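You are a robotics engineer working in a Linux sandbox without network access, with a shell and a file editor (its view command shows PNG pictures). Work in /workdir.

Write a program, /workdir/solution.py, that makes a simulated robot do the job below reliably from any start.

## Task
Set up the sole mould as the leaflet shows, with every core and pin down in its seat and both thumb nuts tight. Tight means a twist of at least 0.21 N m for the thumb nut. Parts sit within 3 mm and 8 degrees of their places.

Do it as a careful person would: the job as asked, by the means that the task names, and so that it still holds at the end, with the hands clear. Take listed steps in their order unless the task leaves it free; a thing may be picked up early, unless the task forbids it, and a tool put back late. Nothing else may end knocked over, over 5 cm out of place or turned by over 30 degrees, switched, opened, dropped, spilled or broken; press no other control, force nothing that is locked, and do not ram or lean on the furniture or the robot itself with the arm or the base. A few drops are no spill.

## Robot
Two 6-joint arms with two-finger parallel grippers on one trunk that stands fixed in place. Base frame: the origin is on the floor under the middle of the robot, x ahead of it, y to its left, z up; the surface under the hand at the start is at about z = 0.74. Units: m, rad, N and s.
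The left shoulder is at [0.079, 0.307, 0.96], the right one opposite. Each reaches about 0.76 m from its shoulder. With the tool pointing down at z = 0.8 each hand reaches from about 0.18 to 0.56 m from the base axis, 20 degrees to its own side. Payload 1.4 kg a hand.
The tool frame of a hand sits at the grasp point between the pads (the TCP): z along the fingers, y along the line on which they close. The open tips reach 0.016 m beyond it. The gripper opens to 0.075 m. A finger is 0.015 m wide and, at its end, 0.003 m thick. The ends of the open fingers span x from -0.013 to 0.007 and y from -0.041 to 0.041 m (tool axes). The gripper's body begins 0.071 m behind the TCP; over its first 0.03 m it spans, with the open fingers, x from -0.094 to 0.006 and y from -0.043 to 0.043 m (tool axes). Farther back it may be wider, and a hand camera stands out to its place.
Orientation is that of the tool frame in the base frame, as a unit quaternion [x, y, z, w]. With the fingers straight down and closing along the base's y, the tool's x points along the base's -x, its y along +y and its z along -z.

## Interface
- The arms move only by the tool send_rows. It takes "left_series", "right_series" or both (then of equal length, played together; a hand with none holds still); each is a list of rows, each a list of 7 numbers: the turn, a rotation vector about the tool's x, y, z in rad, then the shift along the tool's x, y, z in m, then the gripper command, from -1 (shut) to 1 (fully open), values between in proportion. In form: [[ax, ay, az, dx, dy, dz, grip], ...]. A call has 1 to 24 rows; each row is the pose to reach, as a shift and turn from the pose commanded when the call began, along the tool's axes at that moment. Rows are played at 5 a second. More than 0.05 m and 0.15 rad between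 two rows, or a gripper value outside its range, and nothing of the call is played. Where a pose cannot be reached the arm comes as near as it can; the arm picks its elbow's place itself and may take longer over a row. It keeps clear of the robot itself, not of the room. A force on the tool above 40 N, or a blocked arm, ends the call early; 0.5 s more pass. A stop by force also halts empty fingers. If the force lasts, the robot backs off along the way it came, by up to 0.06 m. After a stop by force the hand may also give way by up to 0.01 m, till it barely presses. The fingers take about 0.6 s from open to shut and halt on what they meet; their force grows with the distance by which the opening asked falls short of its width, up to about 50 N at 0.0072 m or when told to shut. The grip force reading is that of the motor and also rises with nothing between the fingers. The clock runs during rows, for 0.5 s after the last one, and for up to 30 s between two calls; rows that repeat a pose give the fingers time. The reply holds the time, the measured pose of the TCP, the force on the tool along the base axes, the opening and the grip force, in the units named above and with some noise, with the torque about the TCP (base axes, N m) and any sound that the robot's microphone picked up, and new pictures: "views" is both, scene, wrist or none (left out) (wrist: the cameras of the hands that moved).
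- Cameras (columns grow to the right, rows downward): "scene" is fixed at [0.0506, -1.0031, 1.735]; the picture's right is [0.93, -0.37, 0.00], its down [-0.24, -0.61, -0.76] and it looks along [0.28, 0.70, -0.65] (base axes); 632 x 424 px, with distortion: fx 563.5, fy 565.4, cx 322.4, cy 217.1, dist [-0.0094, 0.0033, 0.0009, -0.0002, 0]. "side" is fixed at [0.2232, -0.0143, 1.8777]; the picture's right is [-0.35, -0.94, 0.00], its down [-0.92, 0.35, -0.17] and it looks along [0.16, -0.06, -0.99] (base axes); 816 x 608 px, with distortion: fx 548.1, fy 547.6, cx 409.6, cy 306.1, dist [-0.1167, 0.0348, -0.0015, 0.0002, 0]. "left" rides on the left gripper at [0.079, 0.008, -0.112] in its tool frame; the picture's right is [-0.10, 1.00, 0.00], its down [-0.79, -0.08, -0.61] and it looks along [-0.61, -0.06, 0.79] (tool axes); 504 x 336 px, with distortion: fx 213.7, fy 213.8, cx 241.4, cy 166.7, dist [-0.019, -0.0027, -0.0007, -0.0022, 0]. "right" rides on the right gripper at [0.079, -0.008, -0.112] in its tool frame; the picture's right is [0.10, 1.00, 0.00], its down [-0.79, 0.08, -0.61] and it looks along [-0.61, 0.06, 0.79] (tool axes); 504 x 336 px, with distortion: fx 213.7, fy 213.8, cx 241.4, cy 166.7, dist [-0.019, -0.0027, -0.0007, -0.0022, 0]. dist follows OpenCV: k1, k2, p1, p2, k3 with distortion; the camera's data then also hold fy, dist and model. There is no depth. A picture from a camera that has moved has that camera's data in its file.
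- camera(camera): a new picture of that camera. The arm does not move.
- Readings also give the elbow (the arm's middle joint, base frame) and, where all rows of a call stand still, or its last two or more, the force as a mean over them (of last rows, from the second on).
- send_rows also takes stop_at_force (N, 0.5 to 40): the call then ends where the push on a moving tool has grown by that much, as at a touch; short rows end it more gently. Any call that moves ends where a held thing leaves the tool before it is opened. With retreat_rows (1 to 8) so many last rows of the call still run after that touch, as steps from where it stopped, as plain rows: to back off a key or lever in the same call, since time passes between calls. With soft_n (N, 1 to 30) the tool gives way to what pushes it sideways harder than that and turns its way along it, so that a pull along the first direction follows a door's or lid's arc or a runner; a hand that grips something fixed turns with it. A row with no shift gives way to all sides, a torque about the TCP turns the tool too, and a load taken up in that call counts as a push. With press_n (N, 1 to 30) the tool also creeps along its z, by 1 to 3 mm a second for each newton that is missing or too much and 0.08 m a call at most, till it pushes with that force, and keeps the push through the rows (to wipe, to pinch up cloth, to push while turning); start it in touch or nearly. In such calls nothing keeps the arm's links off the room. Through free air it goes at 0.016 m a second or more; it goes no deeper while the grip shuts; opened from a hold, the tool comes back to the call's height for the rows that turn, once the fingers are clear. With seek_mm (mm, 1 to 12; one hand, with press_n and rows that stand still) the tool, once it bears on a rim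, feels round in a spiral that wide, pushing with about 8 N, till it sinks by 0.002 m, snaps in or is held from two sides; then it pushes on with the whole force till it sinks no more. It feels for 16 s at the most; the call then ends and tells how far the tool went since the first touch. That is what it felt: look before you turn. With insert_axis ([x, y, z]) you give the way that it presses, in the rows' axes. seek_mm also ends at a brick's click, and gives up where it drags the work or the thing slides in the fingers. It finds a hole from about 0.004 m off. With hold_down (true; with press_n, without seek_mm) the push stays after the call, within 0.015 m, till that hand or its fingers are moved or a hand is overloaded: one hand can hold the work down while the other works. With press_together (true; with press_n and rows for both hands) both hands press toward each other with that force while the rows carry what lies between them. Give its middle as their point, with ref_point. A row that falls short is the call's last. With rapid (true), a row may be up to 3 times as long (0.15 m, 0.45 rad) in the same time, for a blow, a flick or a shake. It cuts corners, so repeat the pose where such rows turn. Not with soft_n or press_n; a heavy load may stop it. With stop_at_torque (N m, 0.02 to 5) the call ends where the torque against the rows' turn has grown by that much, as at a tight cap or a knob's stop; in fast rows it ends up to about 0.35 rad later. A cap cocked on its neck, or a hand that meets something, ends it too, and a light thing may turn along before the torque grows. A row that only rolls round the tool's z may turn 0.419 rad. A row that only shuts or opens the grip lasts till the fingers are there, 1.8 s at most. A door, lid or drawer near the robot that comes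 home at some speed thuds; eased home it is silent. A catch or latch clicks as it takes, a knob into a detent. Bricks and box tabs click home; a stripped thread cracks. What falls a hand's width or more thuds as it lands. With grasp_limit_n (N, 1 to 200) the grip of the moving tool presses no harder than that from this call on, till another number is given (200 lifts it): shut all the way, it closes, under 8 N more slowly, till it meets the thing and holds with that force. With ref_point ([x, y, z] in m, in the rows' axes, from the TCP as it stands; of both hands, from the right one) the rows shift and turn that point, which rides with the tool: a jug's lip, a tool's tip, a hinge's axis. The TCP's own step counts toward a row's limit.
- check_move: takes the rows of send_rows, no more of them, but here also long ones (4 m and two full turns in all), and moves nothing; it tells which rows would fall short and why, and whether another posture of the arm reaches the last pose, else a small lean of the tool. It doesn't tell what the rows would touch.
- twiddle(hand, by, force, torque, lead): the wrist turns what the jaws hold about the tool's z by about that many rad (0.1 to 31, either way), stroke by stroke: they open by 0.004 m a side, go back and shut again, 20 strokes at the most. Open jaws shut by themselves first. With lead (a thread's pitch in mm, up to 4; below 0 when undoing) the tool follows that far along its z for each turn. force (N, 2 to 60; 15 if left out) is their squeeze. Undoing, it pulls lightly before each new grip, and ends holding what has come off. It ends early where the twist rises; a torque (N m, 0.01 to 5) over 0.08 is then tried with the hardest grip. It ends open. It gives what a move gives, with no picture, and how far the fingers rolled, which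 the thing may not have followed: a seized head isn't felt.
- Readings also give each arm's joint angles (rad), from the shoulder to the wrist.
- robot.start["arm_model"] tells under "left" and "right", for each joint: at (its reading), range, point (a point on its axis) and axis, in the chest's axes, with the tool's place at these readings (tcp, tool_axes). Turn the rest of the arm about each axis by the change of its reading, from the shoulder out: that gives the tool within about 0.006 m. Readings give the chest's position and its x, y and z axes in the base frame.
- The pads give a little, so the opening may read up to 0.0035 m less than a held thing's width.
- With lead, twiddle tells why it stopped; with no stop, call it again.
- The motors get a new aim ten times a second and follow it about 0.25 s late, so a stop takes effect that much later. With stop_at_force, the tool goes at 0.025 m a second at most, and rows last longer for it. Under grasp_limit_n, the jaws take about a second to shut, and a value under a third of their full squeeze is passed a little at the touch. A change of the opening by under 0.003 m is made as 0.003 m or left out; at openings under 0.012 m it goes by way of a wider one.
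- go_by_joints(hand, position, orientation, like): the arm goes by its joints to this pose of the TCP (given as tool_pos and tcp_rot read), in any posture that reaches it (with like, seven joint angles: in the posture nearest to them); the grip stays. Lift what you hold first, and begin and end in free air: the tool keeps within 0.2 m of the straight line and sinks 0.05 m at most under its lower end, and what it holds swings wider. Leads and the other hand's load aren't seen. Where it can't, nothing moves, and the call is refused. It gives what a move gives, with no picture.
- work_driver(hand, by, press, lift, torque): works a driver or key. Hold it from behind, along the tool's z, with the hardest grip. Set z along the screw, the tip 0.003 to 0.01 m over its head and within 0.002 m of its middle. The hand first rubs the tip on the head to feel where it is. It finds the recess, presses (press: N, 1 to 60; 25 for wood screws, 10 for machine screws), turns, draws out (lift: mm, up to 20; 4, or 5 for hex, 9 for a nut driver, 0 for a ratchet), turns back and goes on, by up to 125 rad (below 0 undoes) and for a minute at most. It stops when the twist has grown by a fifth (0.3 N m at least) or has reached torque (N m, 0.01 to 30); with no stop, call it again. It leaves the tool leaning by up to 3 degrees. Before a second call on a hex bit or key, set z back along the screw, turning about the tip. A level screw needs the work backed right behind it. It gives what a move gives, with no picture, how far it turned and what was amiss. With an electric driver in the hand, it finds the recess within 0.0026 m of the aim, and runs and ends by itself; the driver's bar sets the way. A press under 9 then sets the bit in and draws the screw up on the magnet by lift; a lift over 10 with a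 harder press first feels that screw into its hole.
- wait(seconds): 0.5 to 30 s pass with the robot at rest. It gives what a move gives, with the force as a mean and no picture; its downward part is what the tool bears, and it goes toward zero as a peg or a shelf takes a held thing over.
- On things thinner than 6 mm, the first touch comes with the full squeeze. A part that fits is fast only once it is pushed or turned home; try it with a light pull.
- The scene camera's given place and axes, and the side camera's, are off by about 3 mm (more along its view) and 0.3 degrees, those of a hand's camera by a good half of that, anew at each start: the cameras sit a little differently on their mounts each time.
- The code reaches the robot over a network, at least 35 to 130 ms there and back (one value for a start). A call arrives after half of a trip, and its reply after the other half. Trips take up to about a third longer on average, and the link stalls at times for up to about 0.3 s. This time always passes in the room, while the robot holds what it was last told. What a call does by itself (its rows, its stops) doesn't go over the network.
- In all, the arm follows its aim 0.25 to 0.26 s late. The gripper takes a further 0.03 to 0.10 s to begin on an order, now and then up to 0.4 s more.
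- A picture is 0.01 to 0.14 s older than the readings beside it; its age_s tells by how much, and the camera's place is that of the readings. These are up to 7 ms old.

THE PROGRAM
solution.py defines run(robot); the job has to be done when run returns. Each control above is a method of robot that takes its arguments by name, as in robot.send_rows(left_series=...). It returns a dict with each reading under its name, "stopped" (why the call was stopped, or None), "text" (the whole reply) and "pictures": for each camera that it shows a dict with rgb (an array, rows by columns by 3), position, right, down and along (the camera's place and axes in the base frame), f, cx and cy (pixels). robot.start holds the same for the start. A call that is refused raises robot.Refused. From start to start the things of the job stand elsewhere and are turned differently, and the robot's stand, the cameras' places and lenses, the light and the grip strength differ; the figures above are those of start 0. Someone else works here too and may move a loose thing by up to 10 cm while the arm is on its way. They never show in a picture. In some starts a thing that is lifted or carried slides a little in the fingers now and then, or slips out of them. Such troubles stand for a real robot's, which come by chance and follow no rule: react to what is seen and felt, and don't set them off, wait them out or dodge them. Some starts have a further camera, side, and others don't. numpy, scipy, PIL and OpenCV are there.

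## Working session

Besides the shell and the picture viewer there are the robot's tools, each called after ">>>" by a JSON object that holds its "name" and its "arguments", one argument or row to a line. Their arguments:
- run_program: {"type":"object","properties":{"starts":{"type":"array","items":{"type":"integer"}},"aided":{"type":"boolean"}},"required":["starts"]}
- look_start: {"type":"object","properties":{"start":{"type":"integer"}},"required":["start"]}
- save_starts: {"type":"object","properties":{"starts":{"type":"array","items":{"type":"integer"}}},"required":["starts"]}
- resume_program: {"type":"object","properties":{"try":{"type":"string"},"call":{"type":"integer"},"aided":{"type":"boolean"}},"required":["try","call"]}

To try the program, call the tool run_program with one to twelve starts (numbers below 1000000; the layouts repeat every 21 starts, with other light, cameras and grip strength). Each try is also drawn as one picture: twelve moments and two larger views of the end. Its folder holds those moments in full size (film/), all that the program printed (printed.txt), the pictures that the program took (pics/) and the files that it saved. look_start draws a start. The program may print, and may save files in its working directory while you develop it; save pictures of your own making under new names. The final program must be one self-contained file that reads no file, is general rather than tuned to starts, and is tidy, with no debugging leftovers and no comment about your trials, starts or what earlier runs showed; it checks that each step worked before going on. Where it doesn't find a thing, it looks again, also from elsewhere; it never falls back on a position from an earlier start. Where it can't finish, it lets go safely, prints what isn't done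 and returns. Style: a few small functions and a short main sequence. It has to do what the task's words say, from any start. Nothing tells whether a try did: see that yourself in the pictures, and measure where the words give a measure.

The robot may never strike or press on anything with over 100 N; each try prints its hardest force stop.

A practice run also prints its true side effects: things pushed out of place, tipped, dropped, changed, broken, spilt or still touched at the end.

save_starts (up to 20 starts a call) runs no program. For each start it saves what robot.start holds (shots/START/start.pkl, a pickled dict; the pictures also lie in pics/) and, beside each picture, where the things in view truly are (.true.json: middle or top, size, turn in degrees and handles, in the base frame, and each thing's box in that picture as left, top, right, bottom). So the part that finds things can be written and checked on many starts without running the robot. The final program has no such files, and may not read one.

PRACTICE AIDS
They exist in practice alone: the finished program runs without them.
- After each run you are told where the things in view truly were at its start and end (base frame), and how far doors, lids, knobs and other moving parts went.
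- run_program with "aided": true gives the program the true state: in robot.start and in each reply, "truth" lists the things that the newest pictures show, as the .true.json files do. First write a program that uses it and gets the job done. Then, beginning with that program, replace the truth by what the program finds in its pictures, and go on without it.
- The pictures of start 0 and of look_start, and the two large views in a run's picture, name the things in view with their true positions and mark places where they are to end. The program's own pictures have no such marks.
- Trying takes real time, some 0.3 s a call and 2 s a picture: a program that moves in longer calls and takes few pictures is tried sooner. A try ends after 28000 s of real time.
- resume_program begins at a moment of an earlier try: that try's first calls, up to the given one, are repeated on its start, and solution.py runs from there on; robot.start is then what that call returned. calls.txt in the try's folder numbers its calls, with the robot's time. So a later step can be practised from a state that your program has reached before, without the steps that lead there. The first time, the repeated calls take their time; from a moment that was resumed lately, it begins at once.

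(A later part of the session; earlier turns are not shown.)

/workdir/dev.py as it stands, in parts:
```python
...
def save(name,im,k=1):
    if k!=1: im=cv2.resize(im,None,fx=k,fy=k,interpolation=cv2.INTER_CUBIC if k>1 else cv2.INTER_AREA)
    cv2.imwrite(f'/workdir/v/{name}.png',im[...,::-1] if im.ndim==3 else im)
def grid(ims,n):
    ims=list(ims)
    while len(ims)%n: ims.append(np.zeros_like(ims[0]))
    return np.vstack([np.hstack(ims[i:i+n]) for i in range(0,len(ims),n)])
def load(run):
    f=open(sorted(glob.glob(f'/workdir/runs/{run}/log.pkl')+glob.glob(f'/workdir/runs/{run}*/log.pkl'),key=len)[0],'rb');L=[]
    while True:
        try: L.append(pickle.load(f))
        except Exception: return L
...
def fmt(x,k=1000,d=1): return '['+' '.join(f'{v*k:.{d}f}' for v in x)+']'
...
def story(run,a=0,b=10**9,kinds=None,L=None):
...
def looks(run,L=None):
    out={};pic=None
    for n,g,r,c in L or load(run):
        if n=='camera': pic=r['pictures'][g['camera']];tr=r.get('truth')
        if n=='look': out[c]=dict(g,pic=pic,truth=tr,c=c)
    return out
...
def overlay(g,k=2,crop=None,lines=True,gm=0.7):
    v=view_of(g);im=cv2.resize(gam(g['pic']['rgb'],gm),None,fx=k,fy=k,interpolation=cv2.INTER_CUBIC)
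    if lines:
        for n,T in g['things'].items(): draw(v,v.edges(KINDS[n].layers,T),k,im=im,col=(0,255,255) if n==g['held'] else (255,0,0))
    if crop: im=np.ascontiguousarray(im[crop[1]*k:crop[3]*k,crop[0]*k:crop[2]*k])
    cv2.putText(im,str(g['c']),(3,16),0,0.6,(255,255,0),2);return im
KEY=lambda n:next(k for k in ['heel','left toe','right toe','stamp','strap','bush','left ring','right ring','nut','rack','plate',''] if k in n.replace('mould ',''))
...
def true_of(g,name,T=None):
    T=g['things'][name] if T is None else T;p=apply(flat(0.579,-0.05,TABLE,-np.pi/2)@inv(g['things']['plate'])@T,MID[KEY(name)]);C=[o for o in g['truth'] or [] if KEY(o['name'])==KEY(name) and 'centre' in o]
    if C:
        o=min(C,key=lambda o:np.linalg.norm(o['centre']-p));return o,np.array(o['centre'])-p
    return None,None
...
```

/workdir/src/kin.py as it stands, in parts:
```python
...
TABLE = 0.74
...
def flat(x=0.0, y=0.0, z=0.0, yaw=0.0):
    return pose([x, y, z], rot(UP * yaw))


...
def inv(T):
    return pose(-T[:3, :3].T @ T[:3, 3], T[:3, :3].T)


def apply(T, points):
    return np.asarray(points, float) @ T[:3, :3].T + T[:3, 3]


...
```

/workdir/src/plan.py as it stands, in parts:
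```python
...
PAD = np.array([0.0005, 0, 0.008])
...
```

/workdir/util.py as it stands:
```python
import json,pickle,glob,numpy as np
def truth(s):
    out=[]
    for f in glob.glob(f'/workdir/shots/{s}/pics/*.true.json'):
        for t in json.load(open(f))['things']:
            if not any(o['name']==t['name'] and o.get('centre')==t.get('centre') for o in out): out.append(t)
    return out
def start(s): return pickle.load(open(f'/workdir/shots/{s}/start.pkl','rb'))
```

View /workdir/v/a.png

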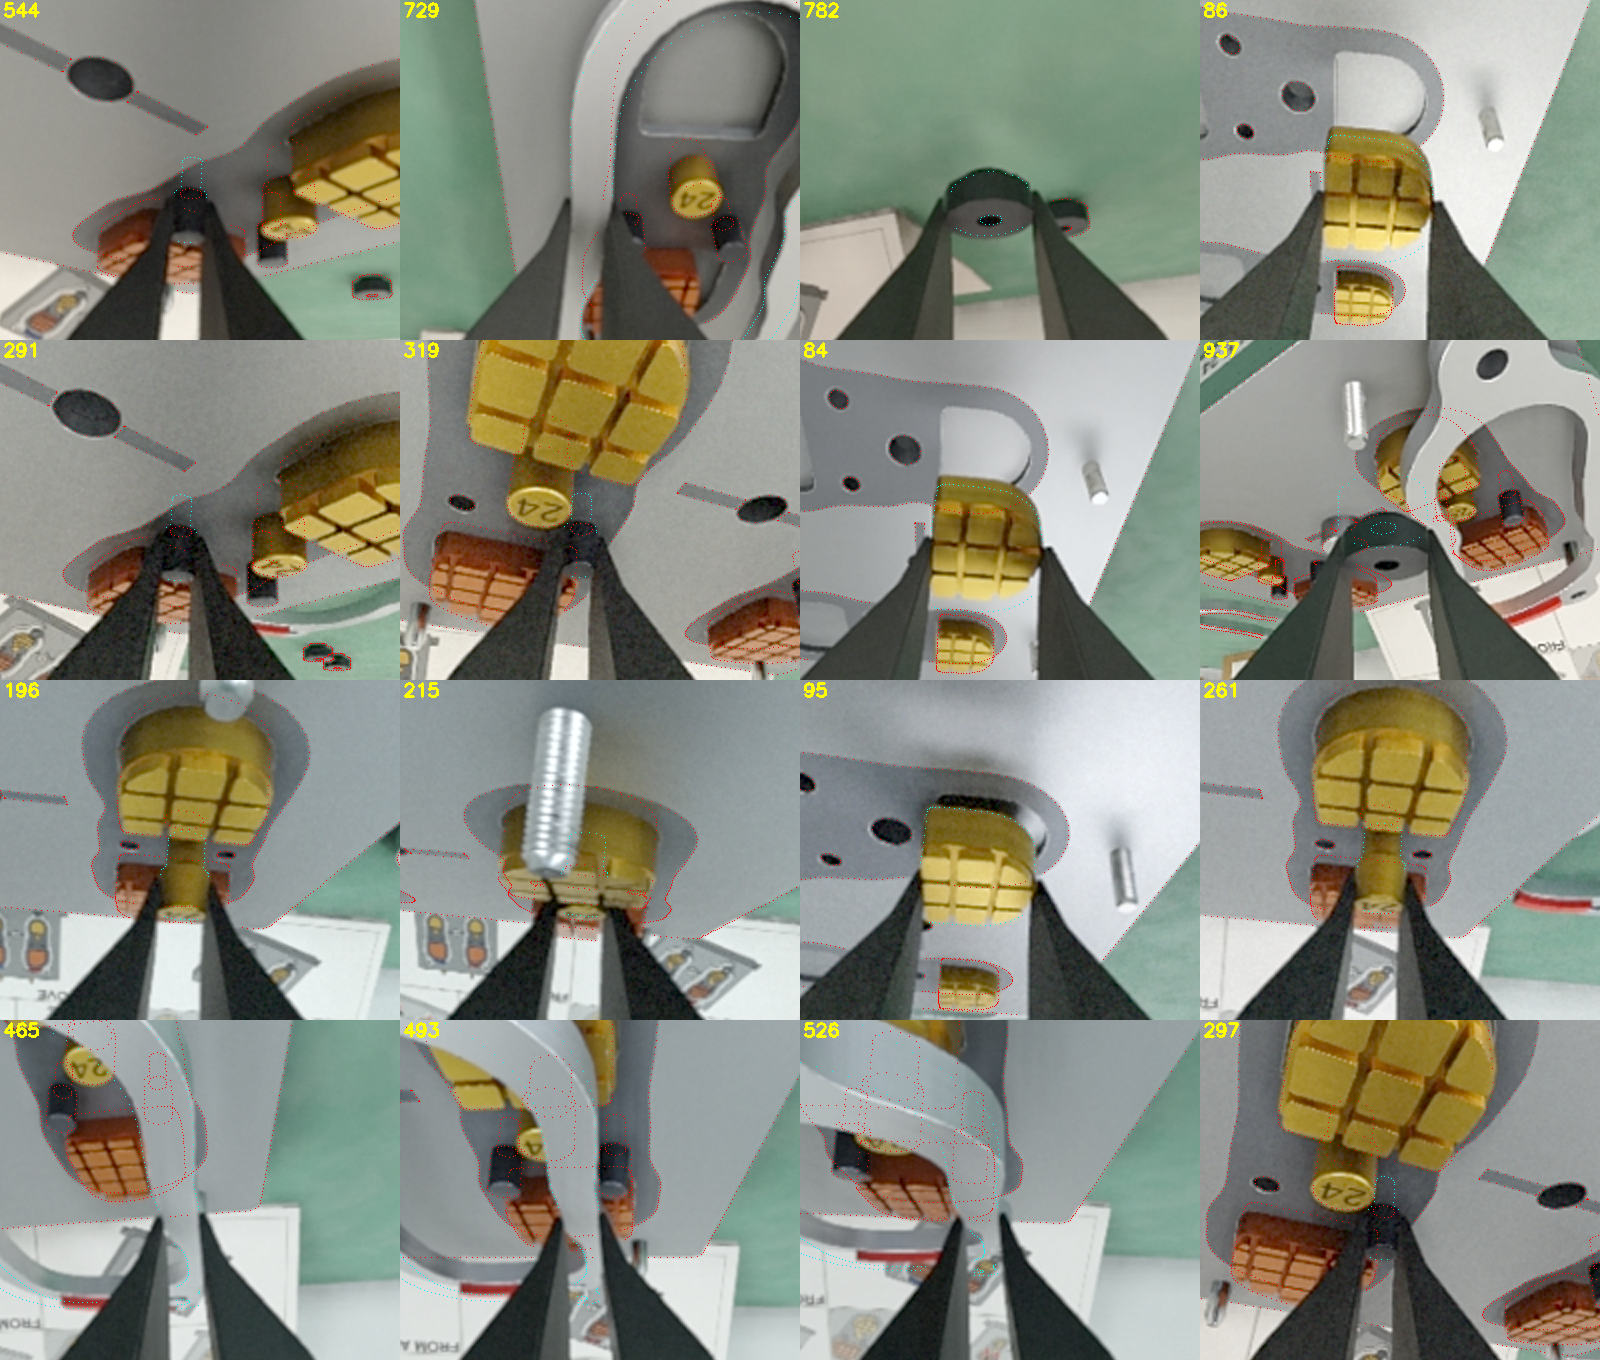

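```bash
cd /workdir; python3 - <<'E'
exec(open('/workdir/dev.py').read())
for s,a,b in ((0,733,757),(4,850,873),(7,633,660)):
    L=load(f'011_start{s}');LK=looks(None,L);print('==',s)
    story(None,a,a+12,'plan learn miss',L)
    for c in LK:
        if a-6<=c<=b:
            g=LK[c];print(c,g['hand'][0],fmt(g['tool'][:3,3]),[(lambda o:o[0] and fmt(o[1]))(true_of(g,n)) for n in ('left thumb nut','right thumb nut') if n in g['things']],'q3',round(g['q'][2],2))
E
```

```text
== 0
733 learn plate sur 13 sh 0.50 len 2080 [1.5 -0.3 0.8 -4.6 -2.7 -2.3]
733 plan right thumb nut left lean 31 head 60 cost 1.9 True
736 learn plate sur 3 sh 0.62 len 526 [-1.0 -1.1 -0.2 2.2 0.2 -2.7]
736 learn left thumb nut sur 3 sh 1.00 len 81 [0.1 -1.1 -0.8 -1.5 0.8 -0.5]
736 learn right thumb nut sur 1 sh 0.99 len 159 [0.2 -0.4 -0.2 -0.2 -0.3 0.2]
738 learn plate sur 5 sh 0.60 len 383 [0.7 1.1 -1.1 2.9 2.8 2.4]
738 learn right thumb nut sur 1 sh 0.84 len 160 [-0.1 0.7 0.1 -0.0 0.1 0.1]
740 learn plate sur 2 sh 0.53 len 324 [-0.6 -0.4 -0.8 3.3 1.8 -0.8]
740 learn right thumb nut sur 0 sh 0.86 len 140 [-0.2 0.2 -0.1 -0.2 -0.4 0.3]
742 learn plate sur 8 sh 0.59 len 337 [-2.2 -1.4 0.0 2.8 3.6 -3.8]
742 learn right thumb nut sur 6 sh 0.94 len 170 [-0.1 -1.5 -0.4 -0.6 0.7 -0.9]
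744 learn plate sur 1 sh 0.55 len 344 [1.1 0.6 0.2 1.0 2.3 3.4]
744 learn right thumb nut sur 3 sh 0.89 len 165 [-0.0 1.0 0.3 0.9 0.1 1.2]
729 r [560.3 -151.1 806.2] ['[-1.0 -0.7 -0.5]', '[-0.5 -0.2 -0.5]'] q3 -0.77
731 r [567.5 -149.7 811.9] ['[-1.0 -0.7 -0.5]', '[-0.5 -0.2 -0.5]'] q3 -0.8
733 r [561.1 -151.6 835.2] ['[-1.0 -0.7 -0.5]', '[-0.5 -0.2 -0.5]'] q3 -0.87
736 l [657.9 231.0 842.8] ['[-1.0 -0.7 -0.5]', '[-0.5 -0.2 -0.5]'] q3 -0.88
738 l [654.6 231.6 784.1] ['[-1.0 -0.7 -0.5]', '[-0.5 -0.2 -0.5]'] q3 -0.76
740 l [656.0 230.7 759.8] ['[-1.0 -0.7 -0.5]', '[-0.5 -0.2 -0.5]'] q3 -0.74
742 l [664.9 232.7 777.7] ['[-1.0 -0.7 -0.5]', '[-0.5 -0.2 -0.5]'] q3 -0.8
744 l [659.5 233.8 770.3] ['[-1.0 -0.7 -0.5]', '[-0.5 -0.2 -0.5]'] q3 -0.78
746 l [659.9 235.3 769.0] ['[-1.0 -0.7 -0.5]', '[-0.5 -0.2 -0.5]'] q3 -0.78
748 l [669.0 233.5 781.0] ['[-1.0 -0.7 -0.5]', '[-0.5 -0.2 -0.5]'] q3 -0.81
750 l [657.8 235.0 766.4] ['[-1.0 -0.7 -0.5]', '[-0.5 -0.2 -0.5]'] q3 -0.77
752 l [668.7 234.2 780.7] ['[-1.0 -0.7 -0.5]', '[-0.5 -0.2 -0.5]'] q3 -0.83
754 l [663.1 234.9 774.2] ['[-1.0 -0.7 -0.5]', '[-0.5 -0.2 -0.5]'] q3 -0.82
== 4
852 learn left thumb nut sur 1 sh 0.97 len 142 [-0.5 -0.0 -0.4 -0.3 0.2 0.4]
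852 learn right thumb nut sur 0 sh 0.98 len 157 [-0.1 -0.2 0.1 0.0 0.0 -0.1]
854 learn left thumb nut sur 2 sh 0.85 len 177 [-0.1 1.2 0.1 0.2 -0.4 1.3]
854 learn right thumb nut sur 0 sh 0.93 len 156 [-0.1 -0.2 0.1 0.2 -0.2 -0.0]
856 learn left thumb nut sur 1 sh 0.85 len 184 [-1.0 0.4 0.4 0.8 -0.3 1.5]
856 learn right thumb nut sur 0 sh 0.87 len 148 [0.0 -0.2 0.0 -0.0 -0.2 0.1]
858 learn left thumb nut sur 4 sh 0.83 len 179 [-0.5 -1.7 0.0 0.0 -0.0 -1.6]
858 learn right thumb nut sur 2 sh 0.89 len 152 [-0.4 -0.6 -0.0 0.7 0.3 -0.4]
860 learn left thumb nut sur 4 sh 0.86 len 187 [-0.3 1.4 0.2 0.9 0.2 2.1]
860 learn right thumb nut sur 0 sh 0.88 len 165 [0.1 -0.0 -0.1 0.6 0.3 0.2]
862 learn left thumb nut sur 1 sh 0.87 len 186 [-0.1 -0.3 -0.4 -0.9 0.2 -0.2]
862 learn right thumb nut sur 1 sh 0.90 len 161 [-0.1 -0.1 -0.3 1.1 0.8 -0.2]
845 r [687.9 -305.4 757.2] ['[-0.1 -1.6 -0.5]', '[-0.3 -0.6 -0.5]'] q3 0.03
848 r [563.6 -311.9 864.5] ['[-0.1 -1.6 -0.5]', '[-0.3 -0.6 -0.5]'] q3 -0.42
849 r [563.7 -311.8 864.6] ['[-0.1 -1.6 -0.5]', '[-0.3 -0.6 -0.5]'] q3 -0.42
852 l [668.3 266.6 839.4] ['[-0.1 -1.6 -0.5]', '[-0.3 -0.6 -0.5]'] q3 -0.9
854 l [666.2 266.6 783.6] ['[-0.1 -1.6 -0.5]', '[-0.3 -0.6 -0.5]'] q3 -0.75
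856 l [667.5 266.3 758.8] ['[-0.1 -1.6 -0.5]', '[-0.3 -0.6 -0.5]'] q3 -0.73
858 l [667.5 263.2 763.1] ['[-0.1 -1.6 -0.5]', '[-0.3 -0.6 -0.5]'] q3 -0.77
860 l [673.2 263.0 776.8] ['[-0.1 -1.6 -0.5]', '[-0.3 -0.6 -0.5]'] q3 -0.83
862 l [673.4 262.9 776.5] ['[-0.1 -1.6 -0.5]', '[-0.3 -0.6 -0.5]'] q3 -0.83
864 l [673.4 263.0 776.4] ['[-0.1 -1.6 -0.5]', '[-0.3 -0.6 -0.5]'] q3 -0.83
866 l [672.9 263.1 775.2] ['[-0.1 -1.6 -0.5]', '[-0.3 -0.6 -0.5]'] q3 -0.83
868 l [672.8 263.0 774.9] ['[-0.1 -1.6 -0.5]', '[-0.3 -0.6 -0.5]'] q3 -0.83
870 l [676.0 262.9 777.5] ['[-0.1 -1.6 -0.5]', '[-0.3 -0.6 -0.5]'] q3 -0.84
== 7
637 miss thing=plate share=0.364 length=299
637 learn right thumb nut sur 5 sh 0.99 len 73 [-0.5 -2.6 -0.7 -1.5 1.5 -3.6]
637 learn left thumb nut sur 0 sh 0.99 len 98 [0.1 0.0 -0.1 -0.2 0.1 -0.0]
637 plan left thumb nut left lean 37 head 300 cost 2.3 True
639 learn left thumb nut sur 4 sh 0.91 len 160 [0.3 2.0 0.0 0.7 -0.4 1.1]
639 learn right thumb nut sur 0 sh 0.97 len 109 [0.2 0.1 -0.1 -0.0 0.1 0.2]
641 learn left thumb nut sur 1 sh 0.96 len 144 [-0.2 0.3 -0.4 -0.2 0.2 0.3]
641 learn right thumb nut sur 1 sh 0.95 len 78 [-0.3 -0.4 -0.1 0.0 0.4 -0.7]
643 learn left thumb nut sur 2 sh 0.68 len 135 [-0.1 -1.1 0.5 1.3 -1.5 -1.3]
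645 learn left thumb nut sur 0 sh 0.91 len 153 [-0.3 -0.4 0.3 0.7 -0.3 -0.5]
645 learn right thumb nut sur 1 sh 0.93 len 68 [-0.0 0.6 0.2 -0.6 -0.8 1.2]
628 l [678.6 347.8 839.0] ['[-1.4 -1.8 -0.5]', '[-1.2 -1.6 -0.5]'] q3 -0.87
630 l [676.0 349.6 781.4] ['[-1.4 -1.9 -0.5]', '[-1.2 -1.6 -0.5]'] q3 -0.73
632 l [683.8 353.6 766.2] ['[1.6 2.0 3.5]', '[-1.2 -1.6 -0.5]'] q3 -0.72
637 l [599.2 321.4 857.0] ['[-1.2 -1.6 -0.5]'] q3 -0.75
639 l [673.0 345.2 831.3] ['[-0.8 -1.2 -0.5]', '[-1.2 -1.6 -0.5]'] q3 -0.8
641 l [674.5 345.8 785.1] ['[-0.8 -1.3 -0.5]', '[-1.2 -1.6 -0.5]'] q3 -0.72
643 l [677.5 349.9 758.2] ['[-1.8 -2.2 -0.5]', '[-1.2 -1.6 -0.5]'] q3 -0.69
645 l [680.1 351.0 771.7] ['[-1.8 -2.1 -0.5]', '[-1.2 -1.6 -0.5]'] q3 -0.75
647 l [676.4 350.7 772.3] ['[-1.7 -2.1 -0.5]', '[-1.2 -1.6 -0.5]'] q3 -0.76
649 l [676.7 350.8 772.1] ['[-1.7 -2.0 -0.5]', '[-1.2 -1.6 -0.5]'] q3 -0.76
651 l [678.4 351.0 773.6] ['[-1.7 -2.0 -0.5]', '[-1.2 -1.6 -0.5]'] q3 -0.77
653 l [678.7 351.1 773.7] ['[-1.7 -2.0 -0.5]', '[-1.2 -1.6 -0.5]'] q3 -0.77
655 l [679.3 351.3 774.2] ['[-1.7 -1.9 -0.5]', '[-1.2 -1.6 -0.5]'] q3 -0.77
657 l [680.9 351.5 775.7] ['[-1.6 -1.9 -0.5]', '[-1.2 -1.6 -0.5]'] q3 -0.77
```

```bash
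cd /workdir; python3 - <<'E'
exec(open('/workdir/dev.py').read())
for s,a,b in ((0,739,752),(4,855,866)):
    L=load(f'011_start{s}');print('==',s)
    story(None,a,b,'state trim nudge',L)
    print([(c,r['left_ft_force']) for n,g,r,c in L if n=='send_rows' and a<=c<=b])
E
```

```text
== 0
739 state l [656.0 230.3 759.6] q [-99 1228 -744 513 -103 104] lag [13 11 67 -39 25 -8] 47.0
740 trim error=[-3.9 7.4 0.4 6.6 4.0 16.1]
741 state l [664.3 230.1 778.1] q [-99 1223 -801 552 -105 104] lag [6 4 61 -34 5 -1] 47.0
741 nudge dq=[10.4 0.0 0.0 14.8 4.4 0.0] got=[-0.4 -3.5 -61.4 41.7 -3.2 0.7] extra=[0.0 0.0 0.0 0.0 0.0 0.0]
742 trim error=[-12.8 5.4 -17.5 10.0 26.7 11.5]
743 state l [659.9 234.7 770.6] q [-96 1226 -785 552 -101 105] lag [8 -3 57 -31 24 -1] 47.0
744 trim error=[-7.5 4.4 -10.1 7.3 6.8 10.9]
745 state l [659.9 234.5 769.3] q [-99 1227 -781 547 -90 103] lag [4 -2 49 -23 26 -9] 47.0
746 trim error=[-7.8 2.9 -8.7 -2.7 9.6 5.8]
747 state l [668.9 232.5 781.2] q [-101 1224 -812 546 -95 98] lag [4 1 48 -3 4 4] 47.0
747 nudge dq=[3.7 0.0 26.3 0.0 0.0 -3.0] got=[-1.7 -1.2 -34.5 2.5 -4.0 -5.3] extra=[10.0 0.0 0.0 0.0 0.0 0.0]
748 trim error=[-16.9 4.6 -20.8 5.7 43.5 0.0]
749 state l [658.2 235.4 767.0] q [-97 1228 -778 550 -96 103] lag [8 -5 49 -6 2 9] 47.0
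750 trim error=[-5.7 3.1 -6.2 -0.1 1.3 3.8]
751 state l [668.3 233.4 780.4] q [-99 1231 -826 560 -95 103] lag [5 -3 61 -12 -0 -0] 47.0
751 nudge dq=[4.1 0.0 18.9 0.0 0.0 1.4] got=[-2.5 3.4 -51.2 11.9 0.0 0.9] extra=[19.0 0.0 10.0 0.0 0.0 0.0]
752 trim error=[-16.6 4.0 -20.4 2.0 37.9 4.9]
[(739, [1.4, -0.4, 1.2]), (741, [-4.0, 0.4, 1.5]), (743, [2.2, 0.0, 0.5]), (745, [4.1, 0.6, -0.5]), (747, [-0.4, 1.0, 0.8]), (749, [3.7, 0.7, -0.2]), (751, [-2.0, 0.9, 0.0])]
== 4
855 state l [667.3 266.5 759.0] q [-55 1231 -726 459 -66 72] lag [-4 10 67 -37 -28 -5] 47.6
856 trim error=[-5.3 -3.7 1.4 -10.1 4.4 -7.4]
857 state l [667.2 261.3 763.1] q [-56 1241 -773 508 -80 74] lag [1 -13 47 -36 2 -2] 47.6
857 nudge dq=[0.0 -6.5 0.0 26.0 -21.3 0.9] got=[-1.4 10.1 -46.7 48.6 -12.3 2.6] extra=[0.0 0.0 0.0 0.0 0.0 0.0]
858 trim error=[-5.3 -0.6 -3.0 0.9 -9.3 4.6]
859 state l [673.0 264.4 777.2] q [-54 1244 -829 551 -81 75] lag [-2 -3 58 -34 -1 -1] 47.6
859 nudge dq=[0.0 0.0 0.0 21.6 -3.3 0.0] got=[1.5 3.4 -58.1 44.4 -0.7 0.7] extra=[0.0 -0.0 0.0 -10.0 -10.0 0.0]
860 trim error=[-11.1 -0.4 -16.7 2.5 2.2 5.0]
861 state l [673.2 262.3 776.5] q [-54 1246 -830 550 -84 75] lag [0 -0 72 -39 -15 -0] 47.6
862 trim error=[-11.2 -0.3 -16.4 3.4 2.2 5.7]
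863 state l [673.5 263.3 776.6] q [-53 1247 -831 550 -84 75] lag [-0 0 71 -37 -15 -0] 47.6
864 trim error=[-11.2 -0.4 -16.2 3.5 2.1 5.6]
865 state l [673.1 263.4 775.8] q [-53 1248 -830 550 -85 75] lag [-0 -0 69 -37 -15 -0] 47.6
866 trim error=[-10.8 -0.5 -15.1 3.3 0.3 5.8]
[(855, [-0.9, 0.6, 0.8]), (857, [-7.5, 1.1, 1.4]), (859, [-3.8, -0.1, 1.4]), (861, [-4.1, 0.2, 0.9]), (863, [-4.4, 0.1, 1.3]), (865, [0.5, 0.3, 1.6])]
```

```bash
cd /workdir; python3 - <<'E'
exec(open('/workdir/dev.py').read())
ims=[]
for s in (0,1,3,5,7,9,10,14,2):
    L=load(f'011_start{s}');LK=looks(None,L);cs=[c for c,g in LK.items() if g['opening']<0.003 and g['tool'][2,3]<0.80];k=0
    runs=np.split(cs,np.flatnonzero(np.diff(cs)>3)+1) if cs else []
    for r in runs[:3]:
        out=[]
        for c in r[-2:]:
            g=LK[c];tip=apply(g['tool'],[0.0064,0,0.015]);N=[o for o in g['truth'] if KEY(o['name']) in('nut','left toe')]
            if not N: out.append('?');continue
            o=min(N,key=lambda o:np.linalg.norm(o['centre']-tip));p=apply(g['things']['plate']@inv(flat(0.579,-0.05,TABLE,-np.pi/2)),o['centre'])
            out.append(f"nut {fmt(o['centre'],1000,0)} tip-nut {fmt(tip-p,1000,0)} q3 {g['q'][2]:.2f}")
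            if s in(3,14,10) and r is runs[0]: ims.append(overlay(g,3,(170,80,330,200),False))
        print(s,r[-1],*out)
save('a',grid(ims,3))
for s in (1,5,2):
    L=load(f'011_start{s}');print('\n==',s)
    for n,g,r,c in L:
        if n=='send_rows': last=r
        if n=='twist': print(f"{g['turned']*1000:.0f}",end=' ');F=max(last['left_grasp_force'],last['right_grasp_force'])
        if n=='stroke': print(f"S{g['torque']:.2f}",end=' ')
        if n=='plan' and 'nut' in g['thing']: print('\nplan',c)
    print(F)
E
```

```text
0 1420 nut [784 235 749] tip-nut [17 -2 7] q3 -0.77 nut [692 248 747] tip-nut [12 -0 12] q3 0.03
1 151 nut [561 416 749] tip-nut [18 4 12] q3 0.49 nut [555 415 749] tip-nut [-9 -2 12] q3 0.64
1 165 nut [555 414 749] tip-nut [17 5 12] q3 0.52 nut [549 413 749] tip-nut [-10 -1 12] q3 0.67
1 179 nut [549 413 749] tip-nut [17 5 12] q3 0.54 nut [544 411 749] tip-nut [-9 1 12] q3 0.69
3 444 nut [747 285 749] tip-nut [16 1 7] q3 -0.26 nut [696 284 748] tip-nut [13 1 10] q3 0.09
3 644 nut [762 340 749] tip-nut [16 1 6] q3 -0.40 nut [691 334 747] tip-nut [15 2 11] q3 0.11
5 615 nut [774 367 749] tip-nut [16 3 7] q3 -0.66 nut [687 356 748] tip-nut [13 2 10] q3 0.04
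9 702 nut [754 255 749] tip-nut [16 -3 7] q3 -0.45 nut [691 258 748] tip-nut [14 -3 10] q3 0.02
10 410 nut [758 370 749] tip-nut [15 4 7] q3 -0.42 nut [693 363 747] tip-nut [11 4 11] q3 0.07
10 639 nut [762 258 749] tip-nut [16 -3 6] q3 -0.45 nut [691 266 747] tip-nut [15 -2 10] q3 0.06
14 595 nut [775 193 749] tip-nut [14 -2 7] q3 -0.72 nut [770 195 747] tip-nut [-82 13 -3] q3 0.06
14 609 nut [772 194 749] tip-nut [14 -0 6] q3 -0.68 nut [765 196 747] tip-nut [-76 11 -3] q3 0.05
14 623 nut [766 196 749] tip-nut [14 -2 7] q3 -0.61 nut [760 197 747] tip-nut [-72 12 -2] q3 0.05
2 415 nut [715 383 749] tip-nut [15 2 6] q3 -0.35 nut [672 377 747] tip-nut [11 2 11] q3 -0.01
2 601 nut [722 307 749] tip-nut [18 -1 7] q3 -0.39 nut [678 307 747] tip-nut [15 -1 10] q3 -0.04

== 1

plan 498
51 S0.01 49 S-0.04 52 S-0.01 47 S-0.02 48 S0.05 45 S-0.05 48 S0.05 48 S-0.05 46 S-0.05 47 S-0.02 46 S0.00 49 S0.19 38 S-0.12 48 S0.19 39 S0.14 34 S0.21 40 S-0.14 55 S-0.14 51 S-0.13 60 S0.15 55 S0.09 47 S-0.13 22 58 S-0.14 38 S-0.25 46 S0.03 63 S-0.14 46 S-0.14 25 S-0.14 17 11 47 S-0.14 52 S0.11 10 9 9 9 10 15 S0.40 51.1

== 5

plan 421
47 S0.13 46 S0.13 43 S0.06 43 S0.15 50 S0.11 44 S0.12 42 S0.13 44 S0.12 46 S0.11 47 S0.16 45 S0.14 49 S0.31 32 S0.28 27 S0.33 19 32 S0.30 26 S0.26 25 S0.26 17 20 25 S0.24 15 10 16 17 21 21 S0.34 
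plan 619
49 S0.14 46 S0.07 47 S0.08 46 S0.08 49 S0.04 47 S0.09 51 S0.06 51 S0.08 47 S0.07 46 S0.07 44 S0.07 50 S-0.14 28 S-0.13 55 S-0.14 26 S-0.14 41 S-0.14 25 S-0.13 24 S-0.13 46 S-0.15 28 S-0.14 18 19 34 S-0.11 31 S-0.14 30 S-0.14 18 21 26 S-0.10 22 21 25 S-0.13 11 18 18 12 19 15 S0.40 52.5

== 2

plan 419
47 S0.05 51 S0.02 50 S0.05 47 S0.05 50 S0.07 52 S0.07 52 S0.08 50 S0.03 51 S0.04 49 S-0.00 49 S0.05 48 S0.24 14 18 23 S0.20 17 12 14 14 13 15 S0.40 
plan 605
51 S0.08 51 S0.04 46 S0.07 46 S0.06 43 S0.08 48 S0.06 45 S0.04 48 S0.03 47 S0.04 44 S0.10 49 S0.06 46 S0.14 12 15 11 11 10 8 S0.47 51.1
```

View /workdir/v/a.png

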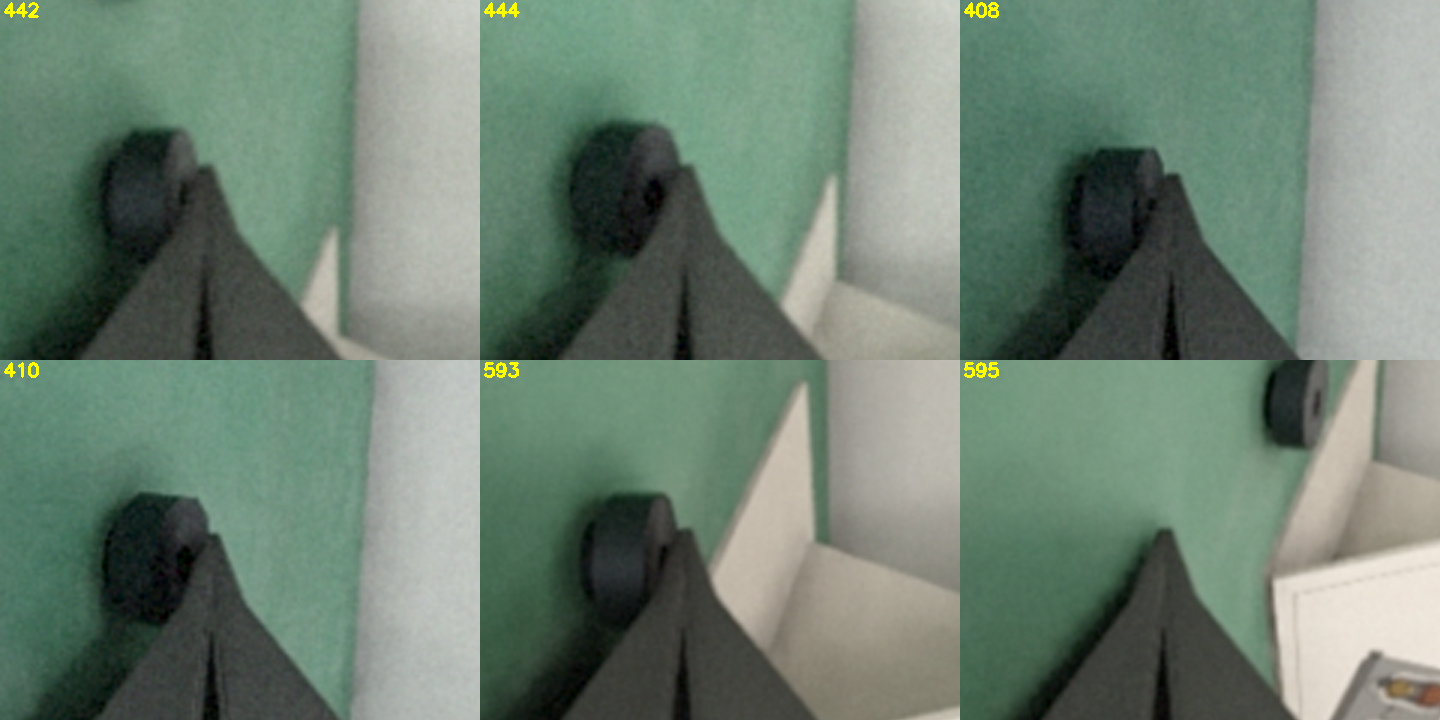

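```bash
cd /workdir; python3 - <<'E'
exec(open('/workdir/dev.py').read())
L=load('011_start1');LK=looks(None,L);k=0
for n,g,r,c in L:
    if n=='send_rows': last=r
    if n=='stroke': k+=1;print()
    if k<10 or k>19: continue
    if n=='look':
        o=[o for o in LK[c]['truth'] if 'nut' in o['name'] and o['centre'][0]<0.5]
        if o: print(f"[{c} y{o[0]['yaw']:.0f}]",end=' ');d=apply(g['tool'],PAD)-apply(g['things']['plate']@inv(flat(0.579,-0.05,TABLE,-np.pi/2)),o[0]['centre'])
    if n=='twist': print(fmt(d),f"T{g['turned']*1000:.0f}",fmt(g['lag'],1000,0),last['left_grasp_force'],last['left_grip_width'],end=' ')
    if n=='send_rows' and r['stopped']: print('STOP',r['stopped'][11:18],end=' ')
L=load('011_start9');story(None,706,757,'plan took lowered pushed trouble',L)
L=load('011_start4');story(None,270,290,'plan took lowered pushed trouble',L);story(None,560,640,'plan lowered pushed trouble',L)
L=load('011_start1');story(None,0,200,'plan trouble',L)
E
```

```text
[642 y-154] [644 y-154] [646 y-154] [-2.1 0.8 3.0] T46 [-0 -6 -0 4 -1 23] 51.0 0.0288 
[653 y30] [655 y30] [657 y30] [-0.4 0.7 5.6] T49 [-1 -1 -9 10 -1 20] 50.9 0.0284 
[664 y-139] [666 y-139] [668 y-139] [670 y-139] [-5.2 2.6 1.9] T38 [-0 -4 -4 7 -1 31] 51.4 0.0296 
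[678 y-142] [680 y-142] [682 y-142] [-2.1 1.0 5.4] T48 [0 0 -13 13 1 21] 50.8 0.0272 
[689 y-144] [691 y-144] [693 y-144] [695 y-144] [-5.0 2.4 1.7] T39 [-1 -6 -3 6 -1 30] 50.9 0.0296 
[703 y-143] [705 y-143] [707 y-143] [709 y-143] [-2.7 1.5 4.5] T34 [-0 -5 -2 4 0 35] 51.1 0.0272 
[717 y-144] [719 y-144] [721 y-144] [723 y-144] [-3.0 2.0 4.5] T40 [-1 -9 3 -1 2 29] 49.9 0.0276 STOP row 11  
[732 y-144] [734 y-144] [736 y-144] [0.2 -0.3 9.4] T55 [-1 -3 -6 8 0 14] 51.0 0.027 STOP row 9 ( 
[744 y-144] [746 y-144] [-1.5 0.6 8.4] T51 [-0 4 -21 18 -0 18] 50.8 0.0272 STOP row 9 ( 
[754 y-144] [756 y-144] [-2.3 1.6 6.0] T60 [-0 -8 3 6 1 9] 48.4 0.0274 











706 plan right thumb nut left lean 40 head 105 cost 2.6 True
716 took thing=right thumb nut local=[11.5 0.0 17.6] yaw -79 tilt 139.1
729 lowered thing=right thumb nut error=[1.0 0.1 -4.2 -11.2 -5.6 3.5]
731 pushed thing=right thumb nut error=[0.2 0.4 -4.1 -8.2 -2.7 2.9]
737 lowered thing=right thumb nut error=[0.5 0.0 -4.3 -14.7 0.8 9.8]
739 pushed thing=right thumb nut error=[-0.8 0.6 -3.9 -11.3 4.9 9.8]
745 lowered thing=right thumb nut error=[1.0 -0.7 -3.8 -19.8 -5.5 8.7]
747 pushed thing=right thumb nut error=[-0.1 0.2 -4.0 -15.1 -1.6 7.9]
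753 lowered thing=right thumb nut error=[-0.5 -0.4 -4.1 -14.7 0.6 8.8]
755 pushed thing=right thumb nut error=[-0.8 0.6 -4.0 -11.9 2.4 8.7]
756 trouble thing=right thumb nut text=it doesn't go into its seat
271 plan left strap pin of the right sole right lean 28 head 105 cost 1.6 True
281 took thing=left strap pin of the right sole local=[14.4 0.2 30.0] yaw -76 tilt 151.8
287 STOPPED stopped in row 7 (right hand): the held thing left the tool; the commanded pose is now the measured one
288 trouble thing=left strap pin of the right sole text=stopped in row 7 (right hand): the held thing left the tool; the commanded pose is now the measured one
569 lowered thing=left ring error=[-10.2 3.3 -26.6 1.0 -33.3 -0.5]
571 pushed thing=left ring error=[-26.7 10.0 -15.0 22.7 43.4 -4.3]
573 pushed thing=left ring error=[-32.6 12.7 -15.4 33.7 46.7 -5.5]
575 pushed thing=left ring error=[-33.6 13.0 -15.3 35.5 46.6 -5.3]
602 lowered thing=left ring error=[-15.2 5.3 -24.8 9.4 -15.8 -2.7]
604 pushed thing=left ring error=[-27.3 10.4 -15.1 29.0 45.0 -3.4]
606 pushed thing=left ring error=[-32.4 12.7 -15.5 38.1 47.2 -3.1]
608 pushed thing=left ring error=[-34.5 13.6 -15.5 42.2 48.5 -3.1]
635 lowered thing=left ring error=[-10.6 3.6 -26.3 -4.5 -38.1 -1.8]
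637 pushed thing=left ring error=[-17.8 7.3 -23.5 12.6 -6.8 -0.4]
638 trouble thing=left ring text=it doesn't go into its seat
27 plan left heel core left lean 31 head 90 cost 1.9 True
58 plan right heel core left lean 1 head 0 cost 0.3 False
75 plan right heel core right lean 10 head 180 cost 0.8 True
```

```bash
cd /workdir; python3 - <<'E'
exec(open('/workdir/dev.py').read())
L=load('011_start9');LK=looks(None,L)
print([(c,fmt(true_of(g,g['held'])[1])) for c,g in LK.items() if 716<c<756 and g['held']])
story(None,716,733,'inhand',L)
L=load('011_start4');LK=looks(None,L)
for c in LK:
    if 284<c<296: print(c,[(o['centre'],o['tilt']) for o in LK[c]['truth'] if 'strap' in o['name'] and o['centre'][1]<-0.2])
story(None,436,520,'plan took',L)
for s in (2,6,10,14,1,3,5,12):
    L=load(f'011_start{s}');out=[];k=0;lastw=0
    for n,g,r,c in L:
        if n=='state': S=g
        if n=='trim': k+=1;lastw=np.abs(g['weighted']).max()
        if n in('took','lowered','twist') and k: out.append((KEY(g['thing'])[-4:]+':' if n=='took' else '/' if n=='lowered' else '')+f"{k}"+(f"!{lastw:.1f}" if lastw>1 else ''));k=0
        if n=='pushed': out.append(f"p{g['error'][2]*1000:.1f}")
    print(s,*out,'q',fmt(S['q'],1,2))
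E
```

```text
[(718, '[-2.3 -1.0 -0.3]'), (722, '[-1.9 1.2 0.1]'), (724, '[-2.0 1.4 0.3]'), (726, '[-2.1 1.7 0.2]'), (728, '[-2.0 2.0 0.3]'), (731, '[-1.6 1.4 -0.1]'), (734, '[-1.3 1.6 0.1]'), (736, '[-1.5 1.8 0.6]'), (739, '[-1.5 1.6 0.1]'), (742, '[-1.9 1.2 0.4]'), (744, '[-2.3 1.7 0.8]'), (747, '[-2.0 1.3 -0.0]'), (750, '[-1.6 1.8 0.3]'), (752, '[-1.9 1.2 0.8]'), (755, '[-1.6 1.6 -0.0]')]
718 inhand thing=right thumb nut near=0.77 far=0.788 length=107 a=[0.0 -0.2 -0.1 -1.5 -11.2 0.2] b=[-1.5 -0.1 0.4 -0.6 -46.9 0.4]
722 inhand thing=right thumb nut near=0.779 far=0.821 length=107 a=[-0.1 -0.2 -0.0 -9.8 -8.8 0.3] b=[-0.9 0.8 0.4 -39.6 -41.2 0.5]
724 inhand thing=right thumb nut near=0.678 far=0.783 length=108 a=[0.0 -0.0 0.1 -10.1 -9.5 0.0] b=[-1.4 1.6 0.7 -41.8 -43.3 -0.0]
726 inhand thing=right thumb nut near=0.645 far=0.76 length=108 a=[-0.0 -0.2 0.1 -12.5 -10.7 0.1] b=[-1.1 1.0 0.6 -51.2 -54.1 -0.2]
728 inhand thing=right thumb nut near=0.731 far=0.823 length=106 a=[-0.0 0.1 0.0 -11.6 -10.3 -0.2] b=[-1.3 1.5 0.7 -46.6 -48.4 -0.5]
731 inhand thing=right thumb nut near=0.774 far=0.847 length=108 a=[-0.1 -0.1 0.0 -13.4 -10.1 0.1] b=[-1.2 1.1 0.5 -43.3 -44.3 0.1]
286 [([0.566, -0.459, 0.761], 0)]
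295 [([0.566, -0.459, 0.761], 0)]
436 plan right strap pin of the right sole right lean 25 head 45 cost 1.4 True
444 took thing=right strap pin of the right sole local=[13.4 0.1 32.5] yaw -132 tilt 154.7
462 plan sprue bush right lean 25 head 60 cost 1.5 True
472 took thing=sprue bush local=[11.2 0.1 32.3] yaw -118 tilt 155.2
494 plan left ring left lean 28 head 94 cost 1.7 True
509 took thing=left ring local=[-4.0 -38.3 21.7] yaw -86 tilt 153.2
2 heel:1 /1 p-0.6 heel:1 heel:1 /3 p-0.7  toe:1 /2 p-1.3  toe:1  toe:1 /5 p-1.8 tamp:1 /1 p-0.2 tamp:1 /2 p0.0 trap:1 /2 p0.1 trap:2 /2 p0.4 trap:1 /3 p0.5 trap:1 /4 p0.3 bush:1 /3 p0.4 ring:1 /2 p-0.1 ring:1 /2 p-0.0 nut:1 /1 p0.1 2 2 4 1 2 2 4!1.2 2 2 3 3 1 3 4!1.2 nut:1 /1 p0.5 1 1 1 1 1 1 1 1 1 1 1 1 1 q [-0.40 0.15 0.29 1.12 0.00 -0.40]
6 heel:1 /1 p-0.9 heel:1 heel:1 /3 p-0.5  toe:1 /1 p-0.2  toe:1  toe:1 /5 p-0.8 tamp:1 /8 p0.7 p0.6 p-7.5 /12!1.9 p-1.2 p-0.9 p-0.5 tamp:2 /3 p-0.1 trap:1 /7 p-0.3 trap:1 /3 p0.2 trap:1 /5 p0.4 trap:1 /4 p0.5 bush:1 /1 p0.3 ring:2 /4 p0.1 ring:1 /2 p0.0 nut:1 /2 p0.0 1 4 4!1.5 2 4!1.5 1 4!1.1 1 1 4!1.8 4 2 2 nut:2 /3 p0.2 1 1 1 1 1 1 1 1 1 1 1 1 1 q [-0.40 0.15 0.29 1.12 -0.00 -0.40]
10 heel:1 /6 p-0.6 heel:1 heel:1 /1 p-0.3  toe:1 /2 p-0.4  toe:2  toe:1 /2 p-0.5 tamp:1 /2 p0.3 tamp:1 /1 p0.4 trap:1 /1 p0.4 trap:1 /2 p0.3 trap:1 /5 p5.6 trap:1 /1 p0.6 bush:1 /1 p0.7 ring:2 /2 p0.2 ring:1 /1 p-0.5 nut:1 /2 p0.1 1 2 2 2 2 2 2 2 2 2 2 2 4 2 2 4!1.1 4!1.1 3 nut:1 /2 p0.3 4 4!1.1 4 4!1.8 4 4!2.5 3 4 3 4!1.9 4 4!1.1 4 q [-0.40 0.16 0.28 1.13 -0.01 -0.39]
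14 heel:1 /1 p-0.4 heel:1 heel:1 /3 p-0.1  toe:2 /4 p-0.2  toe:1  toe:1 /4 p-0.4 tamp:1 /3 p0.3 tamp:1 /2 p0.4 trap:1 /1 p0.3 trap:1 /2 p0.5 trap:1 /2 p0.6 trap:1 /7 p0.6 bush:1 /3 p0.7 ring:1 /5 p-0.0 ring:1 /2 p-0.2 nut:1 /4 p0.4 1 2 2 1 2 2 1 1 1 1 1 2 1 1 q [0.40 0.15 0.29 1.12 -0.00 0.40]
1 heel:1 /4 p-0.7 heel:1 heel:1 /12!1.4 p-5.6 /6 p0.3  toe:1  toe:1 /6 p-1.3 tamp:1 /3 p-0.0 tamp:1 /8 p-0.3 trap:1 /2 p0.1 trap:1 /3 p0.3 trap:1 /3 p-1.4 trap:1 /1 p0.4 bush:1 /1 p0.6 ring:1 /3 p0.0 ring:1 /2 p0.1 nut:1 /3 p-0.2 4!1.8 4!1.0 3 3 2 2 2 4 2 4!1.8 3 3 4!2.1 3 4!2.2 4!1.1 4!1.2 3 2 2 2 4!1.3 3 2 3 3 2 2 2 4 2 q [0.40 0.15 0.29 1.13 -0.00 0.40]
3 heel:1 /2 p-0.7 heel:1 heel:1 /4 p0.5  toe:2 /6 p-0.3  toe:1  toe:2 /4 p-0.9 tamp:1 /5 p0.2 tamp:1 /3 p0.3 trap:2 /2 p0.2 trap:1 /3 p3.0 trap:1 /4 p5.8 trap:1 /3 p0.4 bush:1 /2 p0.3 ring:1 /2 p0.3 ring:1 /3 p-0.2 nut:3 /2 p0.5 4!2.7 4!1.6 3 2 4!1.5 2 2 2 2 3 2 4!1.6 2 2 nut:1 /2 p-2.3 p-1.9 3 4!2.9 3 2 q [-0.40 0.16 0.28 1.12 -0.01 -0.40]
5 heel:1 /1 p-0.2 heel:2 heel:2 /3 p0.3  toe:1 /5 p-1.0  toe:1  toe:1 /6 p-0.4 tamp:1 /2 p0.2 tamp:1 /2 p0.3 trap:1 /2 p0.7 trap:1 /1 p0.5 trap:1 /1 p0.5 trap:1 /5 p0.7 bush:1 /3 p0.7 ring:1 /2 p0.2 ring:2 /3 p0.0 nut:1 /4 p-0.2 1 2 1 2 1 1 1 2 1 2 2 1 1 2 1 1 1 1 1 nut:2 /3 p-4.0 /3 p-0.5 2 1 1 1 1 1 1 1 1 1 1 1 1 1 1 1 1 1 1 1 1 1 1 1 1 1 q [-0.40 0.15 0.28 1.13 0.00 -0.40]
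12 heel:1 /3 p-0.6 heel:2 heel:4 /3 p-0.2  toe:1 /3 p-0.1  toe:1  toe:1 /3 p-1.6 tamp:1 /3 p0.4 tamp:1 /3 p0.0 trap:1 /4 p0.3 trap:1 /3 p0.8 trap:1 /3 p6.4 trap:1 /1 p0.7 bush:1 /3 p0.7 ring:1 /2 p0.1 ring:1 /7 p-0.0 nut:1 /1 p-0.4 2 2 2 2 2 4 4!1.1 1 2 4 1 1 2 1 1 1 1 1 1 1 1 1 2 1 nut:1 /1 p0.3 4!4.5 4!5.8 4!3.0 4!3.3 4!3.8 4!2.8 4!5.6 4!4.2 4!4.0 4!3.4 4!3.0 4!5.7 4!3.9 4!5.4 4!5.4 4!13.7 4!3.1 4!5.0 4!4.4 4!4.9 4!6.2 4!6.2 4 2 q [-0.40 0.15 0.28 1.13 -0.00 -0.40]
```

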